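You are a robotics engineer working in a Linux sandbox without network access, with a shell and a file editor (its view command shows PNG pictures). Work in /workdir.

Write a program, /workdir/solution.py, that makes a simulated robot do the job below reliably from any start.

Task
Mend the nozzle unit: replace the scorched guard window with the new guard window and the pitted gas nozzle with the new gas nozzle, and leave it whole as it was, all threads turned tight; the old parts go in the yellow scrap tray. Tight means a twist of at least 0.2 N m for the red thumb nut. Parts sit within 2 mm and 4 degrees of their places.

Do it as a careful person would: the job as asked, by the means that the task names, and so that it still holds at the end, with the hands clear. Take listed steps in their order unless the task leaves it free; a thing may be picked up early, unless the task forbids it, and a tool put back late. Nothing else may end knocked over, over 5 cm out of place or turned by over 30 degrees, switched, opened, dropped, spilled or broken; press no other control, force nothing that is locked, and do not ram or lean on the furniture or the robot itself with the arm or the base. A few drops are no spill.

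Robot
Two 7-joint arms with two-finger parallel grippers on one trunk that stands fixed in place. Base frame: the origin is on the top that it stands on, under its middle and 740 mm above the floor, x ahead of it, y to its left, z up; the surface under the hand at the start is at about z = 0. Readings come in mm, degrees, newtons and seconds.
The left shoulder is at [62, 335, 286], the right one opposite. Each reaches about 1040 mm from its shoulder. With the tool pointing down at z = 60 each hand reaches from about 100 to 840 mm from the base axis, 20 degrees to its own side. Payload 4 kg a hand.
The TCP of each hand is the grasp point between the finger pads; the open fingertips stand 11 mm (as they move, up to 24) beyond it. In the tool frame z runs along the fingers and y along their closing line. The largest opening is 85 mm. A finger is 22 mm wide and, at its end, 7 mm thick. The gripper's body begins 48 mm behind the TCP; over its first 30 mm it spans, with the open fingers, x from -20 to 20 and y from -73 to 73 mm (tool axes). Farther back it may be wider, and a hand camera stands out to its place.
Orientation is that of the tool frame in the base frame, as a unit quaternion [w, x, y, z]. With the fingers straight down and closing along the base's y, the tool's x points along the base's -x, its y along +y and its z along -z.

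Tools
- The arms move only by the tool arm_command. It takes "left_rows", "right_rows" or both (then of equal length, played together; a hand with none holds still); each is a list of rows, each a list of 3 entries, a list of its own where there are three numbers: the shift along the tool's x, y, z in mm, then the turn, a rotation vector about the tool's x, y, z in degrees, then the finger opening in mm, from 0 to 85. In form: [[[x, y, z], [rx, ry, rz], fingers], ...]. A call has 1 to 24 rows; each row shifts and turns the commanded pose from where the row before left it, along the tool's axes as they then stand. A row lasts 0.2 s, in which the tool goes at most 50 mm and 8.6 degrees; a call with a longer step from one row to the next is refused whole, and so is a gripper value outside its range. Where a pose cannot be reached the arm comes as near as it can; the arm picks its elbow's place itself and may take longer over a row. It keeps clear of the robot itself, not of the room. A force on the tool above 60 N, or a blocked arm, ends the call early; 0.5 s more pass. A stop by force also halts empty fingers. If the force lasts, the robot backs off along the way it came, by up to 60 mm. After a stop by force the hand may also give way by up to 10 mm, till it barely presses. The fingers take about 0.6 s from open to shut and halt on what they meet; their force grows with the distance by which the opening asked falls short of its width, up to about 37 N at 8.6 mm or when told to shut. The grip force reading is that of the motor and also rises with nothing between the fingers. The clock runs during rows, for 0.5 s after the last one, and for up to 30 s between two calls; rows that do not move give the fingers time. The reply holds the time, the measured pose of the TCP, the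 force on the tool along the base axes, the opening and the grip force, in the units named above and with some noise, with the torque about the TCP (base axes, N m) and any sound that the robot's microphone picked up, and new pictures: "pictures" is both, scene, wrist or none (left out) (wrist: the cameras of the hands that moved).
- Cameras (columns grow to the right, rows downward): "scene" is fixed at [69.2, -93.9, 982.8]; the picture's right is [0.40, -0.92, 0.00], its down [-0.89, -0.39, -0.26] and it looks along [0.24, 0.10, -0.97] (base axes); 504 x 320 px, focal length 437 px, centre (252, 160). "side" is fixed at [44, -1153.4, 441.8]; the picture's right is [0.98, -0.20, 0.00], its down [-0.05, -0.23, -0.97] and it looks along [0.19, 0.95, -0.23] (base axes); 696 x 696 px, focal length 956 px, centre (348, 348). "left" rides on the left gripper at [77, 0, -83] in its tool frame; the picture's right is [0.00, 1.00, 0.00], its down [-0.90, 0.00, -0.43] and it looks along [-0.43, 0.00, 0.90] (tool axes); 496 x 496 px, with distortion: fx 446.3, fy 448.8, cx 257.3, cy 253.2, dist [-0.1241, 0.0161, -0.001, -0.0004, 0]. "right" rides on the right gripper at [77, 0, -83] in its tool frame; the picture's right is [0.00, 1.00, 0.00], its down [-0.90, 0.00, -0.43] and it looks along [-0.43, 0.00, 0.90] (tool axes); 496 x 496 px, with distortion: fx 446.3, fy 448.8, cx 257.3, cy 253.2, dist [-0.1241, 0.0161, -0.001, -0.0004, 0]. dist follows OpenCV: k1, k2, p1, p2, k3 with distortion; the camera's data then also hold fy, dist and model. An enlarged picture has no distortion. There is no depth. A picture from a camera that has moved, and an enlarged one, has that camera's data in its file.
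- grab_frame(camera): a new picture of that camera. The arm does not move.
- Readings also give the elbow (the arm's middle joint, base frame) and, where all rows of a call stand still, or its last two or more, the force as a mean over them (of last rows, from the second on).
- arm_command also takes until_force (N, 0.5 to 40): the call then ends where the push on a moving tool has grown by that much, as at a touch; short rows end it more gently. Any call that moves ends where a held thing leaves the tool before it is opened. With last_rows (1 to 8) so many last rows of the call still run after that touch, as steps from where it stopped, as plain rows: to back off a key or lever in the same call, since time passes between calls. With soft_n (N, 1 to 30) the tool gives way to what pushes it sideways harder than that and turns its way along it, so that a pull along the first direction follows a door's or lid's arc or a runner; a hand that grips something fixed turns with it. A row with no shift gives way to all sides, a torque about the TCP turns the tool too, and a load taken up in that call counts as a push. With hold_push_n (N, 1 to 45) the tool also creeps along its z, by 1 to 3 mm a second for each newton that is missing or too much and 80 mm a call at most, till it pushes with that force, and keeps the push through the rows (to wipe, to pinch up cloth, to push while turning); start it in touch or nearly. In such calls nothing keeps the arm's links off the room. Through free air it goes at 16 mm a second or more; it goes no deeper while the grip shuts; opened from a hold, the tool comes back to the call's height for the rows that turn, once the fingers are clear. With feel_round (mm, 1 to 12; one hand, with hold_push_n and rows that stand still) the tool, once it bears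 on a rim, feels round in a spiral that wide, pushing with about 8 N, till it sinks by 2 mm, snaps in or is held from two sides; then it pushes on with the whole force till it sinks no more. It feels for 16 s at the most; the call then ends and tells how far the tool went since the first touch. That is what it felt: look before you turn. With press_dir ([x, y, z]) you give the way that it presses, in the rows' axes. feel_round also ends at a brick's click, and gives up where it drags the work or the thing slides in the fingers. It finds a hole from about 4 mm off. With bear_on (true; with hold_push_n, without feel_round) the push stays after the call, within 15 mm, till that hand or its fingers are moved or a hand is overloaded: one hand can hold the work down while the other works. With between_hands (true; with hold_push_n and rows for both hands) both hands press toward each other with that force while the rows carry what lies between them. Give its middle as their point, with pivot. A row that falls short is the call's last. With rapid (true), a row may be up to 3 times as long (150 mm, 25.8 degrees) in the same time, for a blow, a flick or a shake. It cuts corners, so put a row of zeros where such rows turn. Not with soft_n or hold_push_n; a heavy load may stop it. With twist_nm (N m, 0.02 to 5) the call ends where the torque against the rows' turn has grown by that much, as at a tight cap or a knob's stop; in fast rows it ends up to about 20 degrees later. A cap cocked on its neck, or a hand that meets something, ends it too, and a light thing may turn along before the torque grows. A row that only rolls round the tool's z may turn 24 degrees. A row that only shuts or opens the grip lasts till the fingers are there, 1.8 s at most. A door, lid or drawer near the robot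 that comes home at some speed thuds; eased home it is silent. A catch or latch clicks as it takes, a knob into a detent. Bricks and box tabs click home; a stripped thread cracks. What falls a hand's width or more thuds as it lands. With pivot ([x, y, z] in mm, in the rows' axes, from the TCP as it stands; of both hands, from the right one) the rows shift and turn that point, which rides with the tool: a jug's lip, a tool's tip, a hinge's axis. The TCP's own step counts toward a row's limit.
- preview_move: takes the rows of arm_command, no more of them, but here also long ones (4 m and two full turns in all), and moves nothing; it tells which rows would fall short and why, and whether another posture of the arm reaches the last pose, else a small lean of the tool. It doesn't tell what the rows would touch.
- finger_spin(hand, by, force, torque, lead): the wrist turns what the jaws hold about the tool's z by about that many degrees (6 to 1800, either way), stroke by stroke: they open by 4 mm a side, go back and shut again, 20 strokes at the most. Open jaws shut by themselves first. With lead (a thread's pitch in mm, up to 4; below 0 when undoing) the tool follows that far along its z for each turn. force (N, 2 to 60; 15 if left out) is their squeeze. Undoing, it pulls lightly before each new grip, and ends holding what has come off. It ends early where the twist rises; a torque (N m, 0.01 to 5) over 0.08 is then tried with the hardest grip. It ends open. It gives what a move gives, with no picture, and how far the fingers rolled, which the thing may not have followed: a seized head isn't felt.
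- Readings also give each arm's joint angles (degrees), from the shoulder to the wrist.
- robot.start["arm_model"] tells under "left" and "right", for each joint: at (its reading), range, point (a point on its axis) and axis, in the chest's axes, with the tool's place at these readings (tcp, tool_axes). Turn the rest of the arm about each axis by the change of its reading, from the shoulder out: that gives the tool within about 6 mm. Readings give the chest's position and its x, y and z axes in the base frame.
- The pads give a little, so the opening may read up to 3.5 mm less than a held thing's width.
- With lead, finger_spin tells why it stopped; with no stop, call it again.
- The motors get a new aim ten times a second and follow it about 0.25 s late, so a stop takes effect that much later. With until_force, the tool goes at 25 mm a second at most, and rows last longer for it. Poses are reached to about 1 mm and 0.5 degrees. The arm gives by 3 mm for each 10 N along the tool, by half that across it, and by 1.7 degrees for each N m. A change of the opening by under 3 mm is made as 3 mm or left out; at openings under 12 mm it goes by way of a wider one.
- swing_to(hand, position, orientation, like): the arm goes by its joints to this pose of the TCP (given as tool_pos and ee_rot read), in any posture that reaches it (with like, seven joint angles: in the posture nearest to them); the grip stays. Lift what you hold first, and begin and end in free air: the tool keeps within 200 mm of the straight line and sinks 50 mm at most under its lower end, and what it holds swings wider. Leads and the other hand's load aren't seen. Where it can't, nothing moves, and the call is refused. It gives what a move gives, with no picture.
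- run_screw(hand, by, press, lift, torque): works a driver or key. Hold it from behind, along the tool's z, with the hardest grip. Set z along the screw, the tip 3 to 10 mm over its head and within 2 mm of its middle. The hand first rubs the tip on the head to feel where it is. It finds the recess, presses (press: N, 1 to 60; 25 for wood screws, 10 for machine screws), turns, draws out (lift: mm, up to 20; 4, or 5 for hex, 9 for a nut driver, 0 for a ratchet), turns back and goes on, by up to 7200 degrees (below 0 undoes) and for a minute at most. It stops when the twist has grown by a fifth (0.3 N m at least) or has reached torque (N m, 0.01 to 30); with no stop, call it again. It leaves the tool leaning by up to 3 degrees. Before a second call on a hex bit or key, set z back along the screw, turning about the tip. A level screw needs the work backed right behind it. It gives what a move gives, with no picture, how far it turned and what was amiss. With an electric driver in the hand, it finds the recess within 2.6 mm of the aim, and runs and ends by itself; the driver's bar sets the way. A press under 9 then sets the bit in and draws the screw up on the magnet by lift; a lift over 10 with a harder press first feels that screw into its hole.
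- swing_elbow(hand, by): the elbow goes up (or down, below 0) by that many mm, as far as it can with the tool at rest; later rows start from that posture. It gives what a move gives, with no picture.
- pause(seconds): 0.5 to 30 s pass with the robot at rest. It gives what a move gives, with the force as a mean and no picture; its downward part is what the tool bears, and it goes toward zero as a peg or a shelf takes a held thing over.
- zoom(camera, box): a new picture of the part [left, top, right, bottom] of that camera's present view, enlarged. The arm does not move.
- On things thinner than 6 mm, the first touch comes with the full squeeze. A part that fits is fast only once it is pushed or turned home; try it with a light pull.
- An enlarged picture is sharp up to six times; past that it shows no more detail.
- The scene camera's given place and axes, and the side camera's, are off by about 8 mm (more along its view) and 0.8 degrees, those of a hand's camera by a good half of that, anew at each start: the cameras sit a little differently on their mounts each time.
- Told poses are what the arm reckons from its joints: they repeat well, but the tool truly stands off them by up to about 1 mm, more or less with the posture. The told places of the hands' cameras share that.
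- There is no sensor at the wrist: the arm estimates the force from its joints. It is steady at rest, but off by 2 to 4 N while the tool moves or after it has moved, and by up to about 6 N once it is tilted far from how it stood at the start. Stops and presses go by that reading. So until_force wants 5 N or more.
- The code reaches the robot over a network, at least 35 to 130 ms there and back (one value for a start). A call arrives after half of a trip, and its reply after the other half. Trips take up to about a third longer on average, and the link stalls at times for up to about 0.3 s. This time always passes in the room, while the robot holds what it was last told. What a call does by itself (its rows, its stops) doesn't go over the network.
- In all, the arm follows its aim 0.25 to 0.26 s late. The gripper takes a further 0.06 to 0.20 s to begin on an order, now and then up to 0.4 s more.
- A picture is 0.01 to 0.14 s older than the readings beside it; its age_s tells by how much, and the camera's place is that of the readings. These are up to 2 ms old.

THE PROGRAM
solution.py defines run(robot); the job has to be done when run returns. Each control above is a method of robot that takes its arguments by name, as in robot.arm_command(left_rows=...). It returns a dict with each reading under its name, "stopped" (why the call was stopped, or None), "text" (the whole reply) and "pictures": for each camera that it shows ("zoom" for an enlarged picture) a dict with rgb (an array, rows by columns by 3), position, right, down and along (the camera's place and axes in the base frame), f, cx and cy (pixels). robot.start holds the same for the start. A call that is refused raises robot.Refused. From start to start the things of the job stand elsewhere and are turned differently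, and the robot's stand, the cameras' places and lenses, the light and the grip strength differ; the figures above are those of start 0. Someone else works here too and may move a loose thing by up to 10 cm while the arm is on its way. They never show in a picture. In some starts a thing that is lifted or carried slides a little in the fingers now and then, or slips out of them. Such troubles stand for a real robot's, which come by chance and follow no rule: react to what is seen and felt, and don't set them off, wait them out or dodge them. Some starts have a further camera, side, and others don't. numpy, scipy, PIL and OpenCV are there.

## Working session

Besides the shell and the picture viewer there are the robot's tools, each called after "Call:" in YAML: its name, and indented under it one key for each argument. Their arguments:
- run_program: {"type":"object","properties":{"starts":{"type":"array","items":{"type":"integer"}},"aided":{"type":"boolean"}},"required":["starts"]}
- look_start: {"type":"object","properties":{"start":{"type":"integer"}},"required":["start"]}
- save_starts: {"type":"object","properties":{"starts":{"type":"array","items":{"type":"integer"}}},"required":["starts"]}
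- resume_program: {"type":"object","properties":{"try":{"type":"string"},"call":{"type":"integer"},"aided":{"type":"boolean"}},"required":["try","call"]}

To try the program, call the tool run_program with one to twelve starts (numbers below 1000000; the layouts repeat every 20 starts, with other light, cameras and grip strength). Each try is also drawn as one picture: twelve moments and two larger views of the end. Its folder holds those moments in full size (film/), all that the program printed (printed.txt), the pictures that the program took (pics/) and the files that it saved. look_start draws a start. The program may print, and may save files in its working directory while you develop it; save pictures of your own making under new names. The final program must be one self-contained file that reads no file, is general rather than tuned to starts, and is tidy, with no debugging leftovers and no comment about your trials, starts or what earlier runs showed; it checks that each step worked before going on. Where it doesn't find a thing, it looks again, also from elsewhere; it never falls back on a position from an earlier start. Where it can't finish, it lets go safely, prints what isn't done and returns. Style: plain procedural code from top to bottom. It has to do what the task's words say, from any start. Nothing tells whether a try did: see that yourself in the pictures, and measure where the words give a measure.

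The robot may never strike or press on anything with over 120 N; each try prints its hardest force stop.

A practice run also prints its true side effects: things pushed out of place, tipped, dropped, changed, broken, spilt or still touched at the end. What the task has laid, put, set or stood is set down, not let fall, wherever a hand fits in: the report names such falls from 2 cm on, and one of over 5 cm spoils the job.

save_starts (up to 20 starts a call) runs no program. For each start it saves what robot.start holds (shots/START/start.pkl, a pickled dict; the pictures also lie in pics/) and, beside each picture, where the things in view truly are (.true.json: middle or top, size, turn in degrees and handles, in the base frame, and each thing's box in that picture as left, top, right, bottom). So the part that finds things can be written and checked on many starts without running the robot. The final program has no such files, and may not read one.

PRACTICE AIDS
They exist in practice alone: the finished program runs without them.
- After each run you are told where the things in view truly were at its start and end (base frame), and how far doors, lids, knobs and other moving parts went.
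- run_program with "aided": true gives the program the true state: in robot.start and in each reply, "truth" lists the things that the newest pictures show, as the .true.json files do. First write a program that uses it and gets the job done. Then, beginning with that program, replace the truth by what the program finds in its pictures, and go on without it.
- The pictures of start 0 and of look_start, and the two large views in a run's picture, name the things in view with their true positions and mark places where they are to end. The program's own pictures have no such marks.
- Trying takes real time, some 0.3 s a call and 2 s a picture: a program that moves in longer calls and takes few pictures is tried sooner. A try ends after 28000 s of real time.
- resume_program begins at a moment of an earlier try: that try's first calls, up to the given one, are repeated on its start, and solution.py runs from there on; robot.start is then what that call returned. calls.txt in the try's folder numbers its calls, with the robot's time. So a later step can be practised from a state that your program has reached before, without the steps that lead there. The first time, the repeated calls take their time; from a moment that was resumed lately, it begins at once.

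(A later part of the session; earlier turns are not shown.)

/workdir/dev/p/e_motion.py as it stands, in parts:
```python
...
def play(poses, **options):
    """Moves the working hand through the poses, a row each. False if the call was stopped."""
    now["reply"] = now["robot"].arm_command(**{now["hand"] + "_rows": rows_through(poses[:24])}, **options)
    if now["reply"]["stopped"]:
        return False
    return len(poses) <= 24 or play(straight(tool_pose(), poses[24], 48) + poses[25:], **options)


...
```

```bash
cd /workdir; cut -c1-210 runs/009_start0/log.txt | grep -v "travel <" | sed -n 20,260p | sed 's/arm_comma//; s/   */  /g'
```

```text
 10  15.6  measure shot leaflet ->  (<574.8 -50.9 132.5|-64.8 0.0 63.0>,1.30)  raw 0.51 cpu 0.0
 10  15.6  spot shot leaflet ->  True <532.5 -29.2 132.5|-82.3 -0.0 63.0> cpu 0.8
 10  15.6  calibrate left <294.0 -25.7 0.0|90.0 0.0 0.0>
 10  15.6  park
 11  17.5  * R swing_elb 0 {'by': 300} <165.5 -653.4 380.0|-1.8 -0.1 179.7> o 85.1 F [ 2.1 -0.1  0.7] Tz -0.01 j7 71  
 11  17.5  -> park None  
 13  23.8  * L  24  <306.9 0.1 236.7|-172.2 0.4 179.8> o 85.1 F [-0.5 -0.7  0.6] Tz 0.04 j7 111  
 14  24.7  * L  2  <272.4 -26.4 225.2|179.8 -0.2 179.9> o 85.1 F [-0.9 -0.4  1.2] Tz 0.18 j7 112  
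 15  26.3  * L  1 {'pictures': 'wrist'} <272.0 -26.6 225.5|179.9 -0.2 179.9> o 85.1 F [-1.  -0.3  1.7] Tz 0.14 j7 112  
 15  26.3  spot_unit shot [294.  -25.7] ->  <283.4 -22.6 2.0|90.0 0.5 0.2>  cpu 0.3
 17  31.1  * L  18  <304.5 -43.3 225.1|-60.1 0.0 180.0> o 85.1 F [-0.4  0.5  0.7] Tz 0.04 j7 5  
 18  31.8  * L  1 {'pictures': 'wrist'} <304.5 -43.3 225.3|-60.3 0.0 180.0> o 85.1 F [-0.4  0.5  0.8] Tz 0.04 j7 5  
 18  31.8  spot_unit shot [283.4 -22.7] ->  <288.1 -21.3 2.3|-90.1 -0.1 0.5>  cpu 0.3
 20  36.6  * L  18  <304.6 -7.6 225.4|60.7 0.2 179.9> o 85.1 F [-1.1 -1.8  1. ] Tz 0.13 j7 -102  
 21  37.4  * L  1 {'pictures': 'wrist'} <304.6 -7.6 225.2|60.5 0.1 179.9> o 85.1 F [-1.2 -1.7  1. ] Tz 0.13 j7 -102  
 21  37.4  spot_unit shot [288.2 -21.3] ->  <284.4 -17.9 2.6|90.0 -0.0 0.3>  cpu 0.6
 21  37.4  -> calibrate True <0.1 0.0 2.9|0.1 0.3 -0.1><285.3 -20.3 0.0|90.0 0.0 0.0> 
 21  37.4  calibrate right <294.0 -25.7 0.0|90.0 0.0 0.0>
 21  37.4  park
 23  43.7  * L  24  <166.4 653.3 378.7|1.9 0.1 179.8> o 85.1 F [ 0.6 -0.7  1.7] Tz 0.02 j7 75  
 24  44.6  * L swing_elb 0 {'by': 300} <167.0 653.3 378.8|1.8 0.2 179.8> o 85.1 F [ 0.5 -0.7  1.7] Tz 0.02 j7 75  
 24  44.6  -> park None  
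 26  50.1  * R  24  <274.0 -19.9 226.6|164.9 -0.2 -179.9> o 85.1 F [2.3 0.9 1.4] Tz 0.00 j7 90  
 27  50.9  * R  1 {'pictures': 'wrist'} <273.9 -19.8 226.5|164.8 -0.3 -179.8> o 85.1 F [2.1 0.9 1.3] Tz -0.06 j7 90  
 27  50.9  spot_unit shot [294.  -25.7] ->  <294.4 -22.3 -8.8|90.1 -0.1 0.2>  cpu 0.4
 29  55.8  * R  18  <308.7 -10.9 224.9|45.1 -0.2 -179.7> o 85.1 F [-0.3  0.1  0.2] Tz 0.03 j7 -14  
 30  56.6  * R  1 {'pictures': 'wrist'} <308.8 -11.0 225.0|45.1 -0.2 -179.7> o 85.1 F [-0.3 -0.1  0. ] Tz 0.04 j7 -14  
 30  56.6  spot_unit shot [294.4 -22.3] ->  <279.4 -27.4 -8.9|90.1 0.2 -0.4>  cpu 0.7
 32  61.4  * R  16  <304.2 -44.3 224.5|-60.0 -0.4 -179.9> o 85.1 F [1.2 1.3 1.9] Tz -0.06 j7 -110  
 33  62.1  * R  1 {'pictures': 'wrist'} <304.3 -44.2 224.6|-59.9 -0.4 -179.9> o 85.1 F [1.2 1.1 2. ] Tz -0.05 j7 -110  
 33  62.1  spot_unit shot [279.4 -27.5] ->  <280.2 -12.9 -8.6|-89.8 -0.3 -0.0>  cpu 0.5
 33  62.1  -> calibrate True <0.4 -5.5 -11.9|-0.1 -0.2 -0.2><285.3 -20.3 0.0|90.1 0.0 0.0> 
 33  62.1  measure shot leaflet ->  (<523.8 -23.8 132.5|-82.3 -0.0 63.0>,1.65)  raw 0.86 cpu 0.0
 33  62.1  measure shot leaflet ->  (<514.7 42.8 132.5|-82.3 0.0 63.0>,1.29)  raw 0.52 cpu 0.0
 33  62.1  measure shot leaflet ->  (<566.3 -45.7 132.5|-64.8 0.0 63.0>,1.30)  raw 0.51 cpu 0.0
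 33  62.1  measure shot leaflet ->  (<414.0 -41.4 132.5|97.7 -0.0 63.0>,1.19)  raw 0.45 cpu 0.0
 33  62.1  spot shot leaflet ->  True <523.8 -23.8 132.5|-82.3 -0.0 63.0> cpu 0.9
 33  62.1  measure shot tray ->  (<264.2 -228.4 0.0|71.6 0.0 -0.0>,1.93) ERR [-2.8  0.6  0. ] yaw -0.4 tilt 0 raw 0.96 cpu 0.0
 33  62.1  measure shot tray ->  (None,0)  raw 0.43 cpu 0.0
 33  62.1  measure shot tray ->  (None,0)  raw 0.34 cpu 0.0
 33  62.1  measure shot tray ->  (<271.1 -208.6 -0.0|68.8 -0.0 -0.0>,1.45) ERR [ 4.1 20.4 -0. ] yaw -3.2 tilt 0 raw 0.63 cpu 0.0
 33  62.1  spot shot tray ->  True <264.2 -228.4 0.0|71.6 0.0 -0.0>ERR [-2.8  0.6  0. ] yaw -0.4 tilt 0 cpu 0.3
 33  62.1  measure shot new window ->  (<379.7 46.2 0.0|0.0 0.0 -0.0>,1.75) ERR [ 1.7 -1.8  0. ] yaw 0.0 tilt 0 raw 0.80 cpu 0.0
 33  62.1  measure shot new window ->  (<722.7 -444.0 0.0|-0.0 -0.0 0.0>,1.35) ERR [ 344.7 -492.  0. ] yaw 0.0 tilt 0 raw 0.57 cpu 0.0
 33  62.1  measure shot new window ->  (<733.7 -439.2 -0.0|-0.0 0.0 0.0>,1.52) ERR [ 355.7 -487.2  -0. ] yaw 0.0 tilt 0 raw 0.52 cpu 0.0
 33  62.1  measure shot new window ->  (<756.5 -429.8 -0.0|0.0 -0.0 -0.0>,1.62) ERR [ 378.5 -477.8  -0. ] yaw 0.0 tilt 0 raw 0.62 cpu 0.0
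 33  62.1  spot shot new window ->  True <379.7 46.2 0.0|0.0 0.0 -0.0>ERR [ 1.7 -1.8  0. ] yaw 0.0 tilt 0 cpu 0.2
 33  62.1  measure shot new nozzle ->  (<288.5 181.5 -0.0|0.0 -0.0 -0.0>,1.82) ERR [ 1.5 -2.5 -0. ] yaw 0.0 tilt 0 raw 0.90 cpu 0.0
 33  62.1  measure shot new nozzle ->  (<287.7 180.9 0.0|0.0 -0.0 0.0>,1.88) ERR [ 0.7 -3.1  0. ] yaw 0.0 tilt 0 raw 0.91 cpu 0.0
 33  62.1  measure shot new nozzle ->  (<287.5 181.1 0.0|0.0 -0.0 0.0>,1.84) ERR [ 0.5 -2.9  0. ] yaw 0.0 tilt 0 raw 0.90 cpu 0.0
 33  62.1  measure shot new nozzle ->  (<288.4 180.8 0.0|-0.0 0.0 0.0>,1.87) ERR [ 1.4 -3.2  0. ] yaw 0.0 tilt 0 raw 0.91 cpu 0.0
 33  62.1  spot shot new nozzle ->  True <288.5 181.5 -0.0|0.0 -0.0 -0.0>ERR [ 1.5 -2.5 -0. ] yaw 0.0 tilt 0 cpu 0.1
 33  62.1 -> survey None  
 33  62.1 bring first nut aside
 33  62.1  unscrew first nut
 33  62.1  approach first nut right <0.0 0.0 27.0|178.7 0.0 180.0>
 34  65.6  * R  1  <304.3 -44.2 224.5|-59.9 -0.4 -179.9> o 38.5 F [1.2 1.3 2. ] Tz -0.03 j7 -110  
 36  67.7  * R  7  <285.4 -71.6 190.2|-91.6 0.1 -179.9> o 38.5 F [-0.6  0.3  2.1] Tz 0.01 j7 -139  
 37  68.5  * R  1 {'pictures': 'wrist'} <285.5 -71.4 190.1|-91.5 0.1 -179.9> o 38.5 F [-0.5  0.4  2.5] Tz 0.00 j7 -139  
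 37  68.5  remeasure_unit shot ->  None <285.4 -20.2 0.0|90.1 -0.0 -0.0> raw 0.92 cpu 0.1
 37  68.5  still_there first nut 6 ->  True  cpu 0.2
 38  69.9  * R  3  <285.6 -72.1 145.3|-91.0 0.0 180.0> o 38.5 F [1.1 0.5 2.2] Tz 0.02 j7 -138  
 39  70.7  * R  1 {'pictures': 'wrist'} <285.6 -72.2 145.8|-91.0 0.0 180.0> o 38.5 F [1.3 0.5 2. ] Tz 0.01 j7 -138  
 39  70.7  remeasure_unit shot ->  None <285.5 -20.2 0.0|90.1 -0.0 -0.0> raw 0.91 cpu 0.1
 39  70.7  still_there first nut 3 ->  True  cpu 0.2
 40  72.5  * R  5 {'until_force': 9} <285.0 -72.5 124.3|-91.0 0.0 180.0> o 38.5 F [1.2 0.  3. ] Tz 0.02 j7 -137  
 41  73.2  * R  1 {'pictures': 'wrist'} <285.1 -72.3 124.7|-91.0 0.0 180.0> o 38.5 F [1.3 0.1 3.1] Tz 0.02 j7 -137  
 41  73.2  remeasure_unit shot ->  None <285.2 -20.2 0.0|90.2 -0.0 -0.0> raw 0.88 cpu 0.1
 41  73.2  still_there first nut 2.50 ->  True  cpu 0.2
 41  73.2  -> approach True  
 42  74.6  * R  1  <285.1 -72.3 124.7|-91.0 0.0 180.0> o 27.5 F [1.2 0.2 3.4] Tz 0.03 j7 -137  
 43  79.2  * R  12  <285.2 -72.2 125.6|-171.3 -0.1 179.9> o 27.5 F [-0.3  0.5  0.4] Tz -0.01 j7 76  
 44  80.3  * R  1  <285.2 -72.1 125.6|-171.1 -0.1 179.9> o 36.3 F [0.7 0.9 0.3] Tz -0.06 j7 76  
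 45  84.3  * R  12  <285.3 -71.6 126.1|-91.3 0.1 -179.9> o 36.3 F [1.5 0.2 0.7] Tz 0.06 j7 -78  
 46  85.5  * R  1  <285.3 -71.8 125.9|-91.1 0.2 180.0> o 27.9 F [0.3 1.3 2.1] Tz 0.00 j7 -78  
 47  89.5  * R  12  <285.5 -72.0 126.6|-171.3 -0.1 179.9> o 27.9 F [-0.8  2.7 -0.4] Tz 0.02 j7 79  
 48  90.6  * R  1  <285.6 -72.0 126.6|-171.2 -0.1 179.9> o 36.3 F [1.1 2.6 0.6] Tz 0.00 j7 79  
 49  94.7  * R  12  <285.4 -72.3 127.0|-91.5 -0.1 179.9> o 36.3 F [-0.6  1.3  0.9] Tz 0.02 j7 -77  
 50  95.9  * R  1  <285.3 -72.4 127.0|-91.5 -0.1 179.8> o 27.5 F [-0.8  1.1  0.7] Tz 0.06 j7 -77  
 51  99.8  * R  12  <284.8 -72.2 127.7|-171.1 0.1 179.8> o 27.5 F [-0.5  2.1 -0.8] Tz 0.08 j7 80  
 52  101.0  * R  1  <285.0 -72.2 128.8|-171.2 -0.4 179.9> o 36.3 F [1.  0.9 1.2] Tz 0.02 j7 80  
 53  105.0  * R  12  <285.3 -72.6 127.0|-91.1 0.2 180.0> o 36.3 F [ 1.1 -0.4  0.8] Tz -0.06 j7 -79  
 54  106.0  * R  1  <285.2 -72.4 127.0|-91.1 0.1 179.9> o 27.9 F [0.  0.1 1.8] Tz -0.05 j7 -79  
 55  109.9  * R  12  <285.0 -72.0 127.9|-171.1 -0.1 179.9> o 27.9 F [-2.3  1.4  0.7] Tz 0.05 j7 79  
 56  110.7  * R  1  <285.1 -72.0 128.0|-171.2 -0.3 179.9> o 27.9 F [ -0.7  3.1 -10.2] Tz 0.10 j7 79  
 57  111.5  * R  1  <285.1 -72.0 127.9|-171.2 -0.2 179.9> o 27.9 F [-1.1  1.  0.2] Tz 0.04 j7 79  
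 57  111.5  on_thread  ->  True  cpu 0.0
 58  112.5  * R  1  <285.2 -71.9 128.1|-171.2 -0.2 179.8> o 36.3 F [0.2 1.9 1.6] Tz 0.12 j7 79  
 59  116.6  * R  12  <285.5 -72.1 129.9|-91.3 0.2 179.8> o 36.3 F [ 0.1 -0.1  1.8] Tz 0.11 j7 -77  
 60  117.8  * R  1  <285.4 -72.5 129.5|-91.3 0.2 179.7> o 27.5 F [0.  0.4 1.5] Tz 0.04 j7 -77  
 61  121.9  * R  12  <285.0 -72.2 130.3|-170.9 -0.1 179.6> o 27.5 F [-1.5  1.4  1.1] Tz 0.02 j7 80  
 62  122.7  * R  1  <285.0 -72.2 130.3|-170.8 -0.1 179.6> o 27.5 F [-1.  4.1 -8.9] Tz 0.05 j7 80  
 63  123.5  * R  1  <284.8 -72.1 130.2|-171.1 -0.1 179.8> o 27.5 F [-1.1  1.8 -0.5] Tz 0.07 j7 80  
 63  123.5  on_thread  ->  True  cpu 0.0
 64  124.4  * R  1  <285.0 -72.1 130.4|-171.1 0.0 179.9> o 36.3 F [1.  1.1 1.4] Tz 0.03 j7 80  
 65  128.4  * R  12  <284.5 -72.2 131.1|-91.6 0.3 180.0> o 36.3 F [1.2 2.1 0.6] Tz 0.08 j7 -76  
 66  129.4  * R  1  <285.4 -72.3 130.7|-91.0 0.3 180.0> o 27.9 F [1.7 1.7 0.5] Tz 0.01 j7 -75  
 67  133.3  * R  12  <284.9 -72.2 131.4|-171.3 0.0 179.8> o 27.5 F [-0.3  0.1  1.3] Tz 0.01 j7 80  
 68  134.1  * R  1  <284.9 -72.2 131.4|-171.4 0.0 179.7> o 27.5 F [ 1.9  0.8 -9.4] Tz 0.07 j7 80  
 69  134.9  * R  1  <284.9 -72.2 131.4|-171.4 0.1 179.6> o 27.5 F [ 1.2 -1.1 -2.2] Tz 0.06 j7 80  
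 69  134.9  on_thread  ->  True  cpu 0.0
 70  135.9  * R  1  <285.0 -72.1 131.4|-171.4 -0.4 179.7> o 36.3 F [1.9 0.2 1.9] Tz 0.10 j7 81  
 71  139.8  * R  12  <285.7 -72.2 132.1|-91.4 0.3 180.0> o 36.3 F [ 0.3  0.9 -0.1] Tz 0.01 j7 -79  
 72  141.0  * R  1  <285.3 -72.3 132.1|-91.3 0.3 179.8> o 27.9 F [-0.3  1.2  0.6] Tz -0.07 j7 -79  
 73  145.0  * R  12  <285.4 -72.3 133.1|-170.9 0.0 179.7> o 27.9 F [1.3 2.5 0.5] Tz 0.07 j7 78  
 74  145.8  * R  1  <285.2 -72.5 136.9|-171.2 0.0 179.8> o 27.9 F [1.6 0.9 0.7] Tz -0.03 j7 78  
 75  146.5  * R  1  <285.3 -72.3 133.2|-171.2 -0.1 179.8> o 27.9 F [0.7 0.9 1.5] Tz -0.02 j7 78  
 75  146.5  on_thread  ->  False  cpu 0.0
 76  147.5  * R  2  <285.4 -72.7 147.0|-171.2 0.0 179.8> o 27.9 F [0.4 1.2 0.7] Tz 0.04 j7 79  
 76  147.5  -> unscrew None  
 76  147.5  set_down first nut aside
 76  147.5  hover first nut aside
 78  150.8  * R  12  <159.6 55.4 52.3|160.1 -0.2 -180.0> o 27.9 F [-0.1  0.3  1.7] Tz 0.01 j7 28  
 78  150.8  -> hover <160.2 54.8 0.0|160.0 0.0 0.0>  
 79  151.6  * R  1 {'pictures': 'wrist'} <160.1 54.8 52.3|160.1 -0.2 -180.0> o 27.9 F [0.3 0.1 1.3] Tz -0.04 j7 28  
 79  151.6  measure shot first nut ->  (<159.1 55.0 25.2|160.1 -0.1 0.2>,1.90) ERR [-0.9 -0.  1.2] yaw 0.0 tilt 0 raw 0.93 cpu 0.0
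 79  151.6  measure_held shot ->  True <-0.9 -0.1 27.1|-0.0 -0.1 -180.0> cpu 0.0
 79  151.6  lower_onto <160.2 54.8 0.0|160.0 0.0 0.0>
 80  153.1  * R  4 {'until_force': 9} <161.3 54.5 37.2|160.1 -0.2 -180.0> o 27.9 F [-0.8  1.2  1.6] Tz 0.17 j7 27  
 81  154.9  * R  6 {'until_force': 6} <161.3 54.6 28.1|160.1 -0.2 -180.0> o 27.9 F [1.8 0.5 2.5] Tz 0.04 j7 26 STOP stopped in row 6 (right hand): the force on the tool changed by as much as was a
 81  154.9  -> lower_onto True  
 82  155.9  * R  1  <161.3 54.6 28.0|160.1 -0.2 -180.0> o 38.5 F [1.8 0.6 1.6] Tz 0.06 j7 26  
 83  157.1  * R  3  <160.7 54.4 89.6|160.1 -0.2 179.9> o 38.5 F [ 0.2  0.5 -0.7] Tz -0.06 j7 32  
 84  157.9  * R  1 {'pictures': 'wrist'} <160.8 54.9 89.1|160.1 -0.2 -180.0> o 38.5 F [ 0.5  1.2 -0.4] Tz -0.04 j7 32  
 84  157.9  measure shot first nut ->  (<161.1 54.3 0.0|160.1 0.0 -0.0>,1.90) ERR [ 0.1 -0.7  0. ] yaw 0.0 tilt 0 raw 0.94 cpu 0.0
 84  157.9  still_there first nut 4 ->  True  cpu 0.1
 84  157.9  -> set_down True  
 84  157.9 -> bring None  
 84  157.9 PRINT done: first nut to aside
 84  157.9 bring second nut aside
 84  157.9  unscrew second nut
 84  157.9  approach second nut right <0.0 -0.0 27.0|-172.0 -0.0 180.0>
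 85  158.8  * R  1  <160.8 54.9 89.1|160.1 -0.2 -180.0> o 38.5 F [ 0.3  1.1 -0.4] Tz -0.02 j7 32  
 87  164.3  * R  24  <249.5 42.3 165.1|-14.1 -0.2 -179.9> o 38.5 F [-0.2  1.5  0.9] Tz -0.06 j7 -93  
 88  166.9  * R  10  <285.4 31.6 190.2|-82.0 0.0 179.8> o 38.5 F [-0.9  1.4  2.2] Tz 0.12 j7 -146  
 89  167.6  * R  1 {'pictures': 'wrist'} <285.5 31.5 190.4|-81.9 0.0 180.0> o 38.5 F [-0.9  1.3  2.2] Tz 0.13 j7 -145  
 89  167.6  remeasure_unit shot ->  None <285.7 -20.6 0.0|90.1 -0.0 -0.0> raw 0.98 cpu 0.1
 89  167.6  still_there second nut 6 ->  True  cpu 0.2
 90  169.0  * R  3  <285.6 31.8 145.1|-81.9 -0.1 179.9> o 38.5 F [ 0.4 -0.1  0.5] Tz 0.01 j7 -146  
 91  169.8  * R  1 {'pictures': 'wrist'} <285.7 32.0 145.6|-81.9 0.0 179.8> o 38.5 F [ 0.5 -0.1  0.5] Tz 0.00 j7 -146  
 91  169.8  remeasure_unit shot ->  None <285.8 -20.5 0.0|90.2 -0.0 -0.0> raw 0.97 cpu 0.2
 91  169.8  still_there second nut 3 ->  True  cpu 0.2
 92  171.5  * R  5 {'until_force': 9} <285.4 31.2 125.0|-81.9 0.0 179.8> o 38.5 F [0.1 1.  1.4] Tz 0.14 j7 -148  
 93  172.3  * R  1 {'pictures': 'wrist'} <285.4 31.3 125.1|-81.9 0.0 179.8> o 38.5 F [0.1 1.1 1.6] Tz 0.15 j7 -148  
 93  172.3  remeasure_unit shot ->  None <285.8 -20.7 0.0|90.2 -0.0 -0.0> raw 0.95 cpu 0.2
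 93  172.3  still_there second nut 2.50 ->  True  cpu 0.2
 93  172.3  -> approach True  
 94  173.5  * R  1  <285.4 31.3 125.3|-81.9 0.0 179.8> o 27.9 F [0.6 1.1 1.4] Tz 0.15 j7 -148  
 95  178.3  * R  12  <284.5 31.7 126.1|-161.5 0.4 179.9> o 27.9 F [-1.7  4.9 -0.7] Tz 0.06 j7 81  
 96  180.1  * R  1  <284.5 31.7 126.1|-161.2 0.4 179.9> o 36.3 F [0.5 1.2 0.9] Tz 0.06 j7 81  
 97  184.3  * R  12  <285.8 31.2 126.0|-81.8 -0.2 -179.7> o 36.3 F [1.  0.6 1. ] Tz 0.08 j7 -87  
 98  185.3  * R  1  <285.3 31.3 126.0|-81.8 -0.2 -179.8> o 27.5 F [0.8 0.8 1.7] Tz 0.05 j7 -87  
 99  189.5  * R  12  <284.8 31.7 126.7|-161.4 0.0 180.0> o 27.5 F [-4.3  2.2 -0.9] Tz 0.03 j7 87  
100  191.3  * R  1  <285.1 31.7 126.8|-161.1 0.1 -180.0> o 36.3 F [1.4 2.  0.2] Tz -0.03 j7 88  
101  195.5  * R  12  <285.3 31.7 127.3|-81.8 -0.3 -179.6> o 36.3 F [1.5 1.4 0.7] Tz -0.04 j7 -89  
102  196.7  * R  1  <285.2 31.6 127.1|-81.6 -0.2 -179.9> o 27.9 F [1.4 1.2 0.6] Tz -0.04 j7 -89  
103  200.8  * R  12  <284.8 31.6 128.0|-161.6 0.2 179.9> o 27.9 F [-2.9  4.1 -3.9] Tz 0.06 j7 86  
104  202.6  * R  1  <285.0 31.5 128.0|-161.2 0.2 179.9> o 36.3 F [0.9 0.6 0.2] Tz 0.03 j7 86  
105  206.8  * R  12  <285.2 31.2 128.6|-81.8 -0.4 -179.6> o 36.3 F [1.6 1.3 1.7] Tz 0.05 j7 -88  
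106  208.0  * R  1  <285.6 30.7 128.3|-81.6 0.1 -179.9> o 27.5 F [1.6 1.  1.9] Tz -0.02 j7 -87  
107  212.2  * R  12  <284.3 31.7 129.5|-161.6 0.0 179.9> o 27.5 F [-3.7  2.1  1.1] Tz 0.02 j7 87  
108  213.0  * R  1  <284.3 31.7 129.5|-161.6 -0.1 179.9> o 27.5 F [-3.1  4.2 -5.6] Tz 0.09 j7 87  
109  213.8  * R  1  <284.3 31.7 129.5|-161.6 -0.1 179.9> o 27.5 F [-3.7  2.4  1.1] Tz 0.06 j7 87  
109  213.8  on_thread  ->  True  cpu 0.0
110  215.6  * R  1  <284.6 31.7 129.6|-161.2 -0.1 179.9> o 36.3 F [0.9 2.5 1.4] Tz 0.04 j7 88  
111  219.9  * R  12  <285.4 31.0 129.6|-81.8 -0.3 -179.6> o 36.3 F [1.6 1.2 1.1] Tz 0.02 j7 -86  
112  221.0  * R  1  <285.2 31.1 129.1|-81.7 -0.2 -179.7> o 27.9 F [0.3 0.3 1.6] Tz 0.09 j7 -86  
113  225.2  * R  12  <284.7 31.8 129.6|-161.5 0.1 179.9> o 27.9 F [-5.  3.  1.3] Tz 0.02 j7 87  
114  226.0  * R  1  <284.7 31.8 129.6|-161.5 -0.1 179.8> o 27.9 F [-4.3  5.7 -7.7] Tz 0.05 j7 87  
115  226.8  * R  1  <284.7 31.8 129.6|-161.5 -0.1 179.8> o 27.9 F [-5.  3.4  1.4] Tz 0.03 j7 87  
115  226.8  on_thread  ->  True  cpu 0.0
116  228.6  * R  1  <285.0 31.7 129.7|-161.1 -0.1 179.8> o 36.3 F [-1.6  2.  0.2] Tz -0.05 j7 88  
117  233.0  * R  12  <285.2 31.3 129.9|-81.9 0.1 -179.7> o 36.3 F [0.5 0.5 1.1] Tz 0.01 j7 -86  
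118  233.9  * R  1  <285.4 30.9 130.4|-81.9 -0.2 180.0> o 27.3 F [1.  1.2 2.1] Tz 0.03 j7 -86  
119  238.2  * R  12  <284.1 31.5 131.5|-161.4 0.2 -180.0> o 27.3 F [-3.9  3.  0.1] Tz 0.07 j7 87  
120  239.0  * R  1  <284.2 31.5 131.6|-161.2 0.1 179.9> o 27.5 F [-3.4  5.  -6.5] Tz 0.11 j7 87  
121  239.8  * R  1  <284.2 31.5 131.5|-161.2 0.1 179.9> o 27.5 F [-3.8  3.2  0.4] Tz 0.12 j7 87  
121  239.8  on_thread  ->  True  cpu 0.0
122  241.6  * R  1  <284.3 31.5 131.6|-160.9 0.2 179.8> o 36.3 F [0.4 2.2 1.1] Tz 0.17 j7 88  
123  245.8  * R  12  <285.9 32.0 130.1|-82.0 -0.1 -179.8> o 36.3 F [1.8 0.2 0.5] Tz 0.05 j7 -87  
124  247.0  * R  1  <285.4 31.9 129.7|-81.8 -0.2 -179.8> o 27.9 F [1.3 1.2 1.8] Tz -0.01 j7 -87  
125  251.3  * R  12  <285.5 32.4 131.9|-161.5 0.3 -179.9> o 27.9 F [0.6 2.9 1.8] Tz 0.03 j7 89  
126  252.1  * R  1  <285.2 31.0 134.7|-161.8 -0.1 180.0> o 27.9 F [0.2 0.8 0.1] Tz -0.02 j7 89  
127  252.9  * R  1  <285.4 31.8 130.8|-161.8 0.0 179.9> o 27.9 F [0.5 2.5 2.3] Tz -0.06 j7 89  
127  252.9  on_thread  ->  False  cpu 0.0
128  253.9  * R  2  <285.7 31.1 145.5|-161.8 0.0 -180.0> o 27.9 F [0.4 1.9 1. ] Tz -0.02 j7 90  
128  253.9  -> unscrew None  
128  253.9  set_down second nut aside
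128  253.9  hover second nut aside
130  257.3  * R  12  <185.7 154.5 50.7|160.1 0.2 -179.9> o 27.9 F [0.7 2.  2.8] Tz 0.08 j7 41  
130  257.3  -> hover <185.8 154.3 0.0|160.0 0.0 0.0>  
131  258.1  * R  1 {'pictures': 'wrist'} <185.8 154.6 51.1|160.1 0.2 180.0> o 27.9 F [0.8 2.  2.8] Tz 0.06 j7 41  
131  258.1  measure shot second nut ->  (<185.2 154.7 26.1|160.2 0.2 0.1>,1.87) ERR [ 0.2 -0.2  0.1] yaw 0.0 tilt 1 raw 0.89 cpu 0.1
131  258.1  measure_held shot ->  True <-0.7 -0.0 25.0|-0.0 -0.1 -180.0> cpu 0.1
131  258.1  lower_onto <185.8 154.3 0.0|160.0 0.0 0.0>
132  259.6  * R  4 {'until_force': 9} <186.4 154.1 35.0|160.1 0.2 -179.9> o 27.9 F [0.  2.6 1.5] Tz 0.00 j7 40  
133  261.3  * R  5 {'until_force': 6} <186.9 153.5 25.1|160.1 -0.5 180.0> o 27.9 F [0.5 0.8 3.3] Tz 0.10 j7 40 STOP stopped in row 5 (right hand): the force on the tool changed by as much as was a
133  261.3  -> lower_onto True  
134  262.3  * R  1  <186.9 153.5 25.0|160.1 -0.5 180.0> o 38.1 F [0.7 1.2 2.6] Tz 0.11 j7 40  
135  263.5  * R  3  <186.5 153.1 86.8|160.1 -0.5 179.9> o 38.1 F [0.2 1.8 1.1] Tz 0.06 j7 44  
136  264.2  * R  1 {'pictures': 'wrist'} <186.0 152.8 86.0|160.1 -0.5 180.0> o 38.1 F [0.3 1.7 1. ] Tz 0.06 j7 44  
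136  264.2  measure shot second nut ->  (<186.0 153.7 0.0|160.1 0.0 -0.0>,1.84) ERR [-0.  -0.3  0. ] yaw 0.0 tilt 0 raw 0.88 cpu 0.0
136  264.2  still_there second nut 4 ->  True  cpu 0.1
136  264.2  -> set_down True  
136  264.2 -> bring None  
136  264.2 PRINT done: second nut to aside
136  264.2 bring retainer aside
136  264.2  pick retainer aside 0
136  264.2  plan_grips retainer aside ->  ((right,<0.0 0.0 21.4|0.0 0.0 180.0>),(left,<-0.0 -0.0 21.4|180.0 0.0 180.0>),(right,<-0.0 -0.0 21.4|180.0 0.0 180.0>),(left,<0.0 0.0 21.4|0.0 0.0 180.0>))  cpu 0.3
136  264.2  approach retainer right <0.0 0.0 21.4|0.0 0.0 180.0>
137  265.8  * R  1  <186.0 152.8 86.0|159.6 -0.5 180.0> o 68.0 F [-0.2  0.3  1. ] Tz 0.06 j7 43  
139  268.7  * R  11  <286.3 -20.1 179.0|90.3 0.2 179.9> o 68.0 F [0.  2.6 0.4] Tz 0.04 j7 5  
140  269.5  * R  1 {'pictures': 'wrist'} <286.2 -19.8 178.9|90.4 0.3 179.8> o 68.0 F [0.2 2.7 0.3] Tz 0.06 j7 5  
140  269.5  remeasure_unit shot ->  None <285.1 -20.1 0.0|90.2 -0.0 -0.0> raw 0.93 cpu 0.2
140  269.5  still_there retainer 6 ->  True  cpu 0.3
141  270.9  * R  3  <285.0 -19.9 125.9|90.4 -0.2 -179.8> o 68.0 F [0.2 2.  0.8] Tz 0.07 j7 1  
142  271.7  * R  1 {'pictures': 'wrist'} <285.1 -20.0 126.1|90.4 -0.2 180.0> o 68.0 F [0.  1.8 0.8] Tz 0.08 j7 1  
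142  271.7  remeasure_unit shot ->  None <285.1 -19.9 0.0|90.2 0.0 -0.0> raw 0.91 cpu 0.2
142  271.7  still_there retainer 3 ->  True  cpu 0.3
143  273.2  * R  3 {'until_force': 9} <285.1 -19.6 113.4|89.8 -0.2 -179.9> o 68.0 F [0.3 1.8 1.1] Tz 0.16 j7 -1  
144  273.9  * R  1 {'pictures': 'wrist'} <285.1 -19.6 113.3|89.8 -0.2 -179.9> o 68.0 F [0.5 1.8 1.2] Tz 0.17 j7 -1  
144  273.9  remeasure_unit shot ->  None <285.0 -19.8 0.0|90.2 0.0 -0.0> raw 0.93 cpu 0.2
144  273.9  still_there retainer 2.50 ->  True  cpu 0.3
144  273.9  -> approach True  
145  275.9  * R  1  <285.3 -19.6 113.4|89.8 -0.2 -180.0> o 53.9 F [-0.2  1.8  1.2] Tz 0.12 j7 -1  
145  275.9  take retainer <0.0 0.0 21.4|0.0 0.0 180.0> ->  None <0.2 0.0 21.4|0.0 0.0 180.0> cpu 0.0
146  277.5  * R  5  <284.5 -20.0 163.9|89.8 -0.2 -179.9> o 53.9 F [0.6 0.9 0. ] Tz 0.08 j7 3  
146  277.5  -> pick True  
146  277.5  set_down retainer aside
146  277.5  hover retainer aside
148  281.9  * R  18  <35.4 154.4 45.3|150.0 0.1 180.0> o 53.9 F [0.4 2.1 0.5] Tz 0.09 j7 13  
148  281.9  -> hover <35.0 155.2 0.0|150.0 0.0 0.0>  
149  282.7  * R  1 {'pictures': 'wrist'} <35.2 154.6 46.1|150.0 0.1 180.0> o 53.9 F [0.9 2.4 0.8] Tz 0.10 j7 13  
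149  282.7  measure shot retainer ->  (<35.5 154.2 25.0|150.0 0.4 0.1>,1.92) ERR [0.5 0.2 0. ] yaw 0.0 tilt 0 raw 0.93 cpu 0.1
149  282.7  measure_held shot ->  True <0.3 -0.1 21.1|-0.0 -0.3 180.0> cpu 0.1
149  282.7  lower_onto <35.0 155.2 0.0|150.0 0.0 0.0>
150  284.2  * R  4 {'until_force': 9} <34.6 155.1 30.3|149.9 -0.6 -179.9> o 53.9 F [-0.5  0.  0. ] Tz 0.06 j7 13  
151  285.9  * R  5 {'until_force': 6} <34.6 156.2 21.4|149.9 -0.4 179.9> o 53.9 F [1.2 0.  1.6] Tz 0.05 j7 12 STOP stopped in row 5 (right hand): the force on the tool changed by as much as was as
151  285.9  -> lower_onto True  
152  286.9  * R  1  <34.6 156.2 21.4|150.5 -0.4 179.9> o 68.9 F [1.  0.8 1.1] Tz 0.08 j7 12  
153  287.8  * R  2  <35.3 156.0 72.7|150.5 -0.5 179.8> o 68.9 F [1.9 2.7 1.5] Tz 0.01 j7 16  
```

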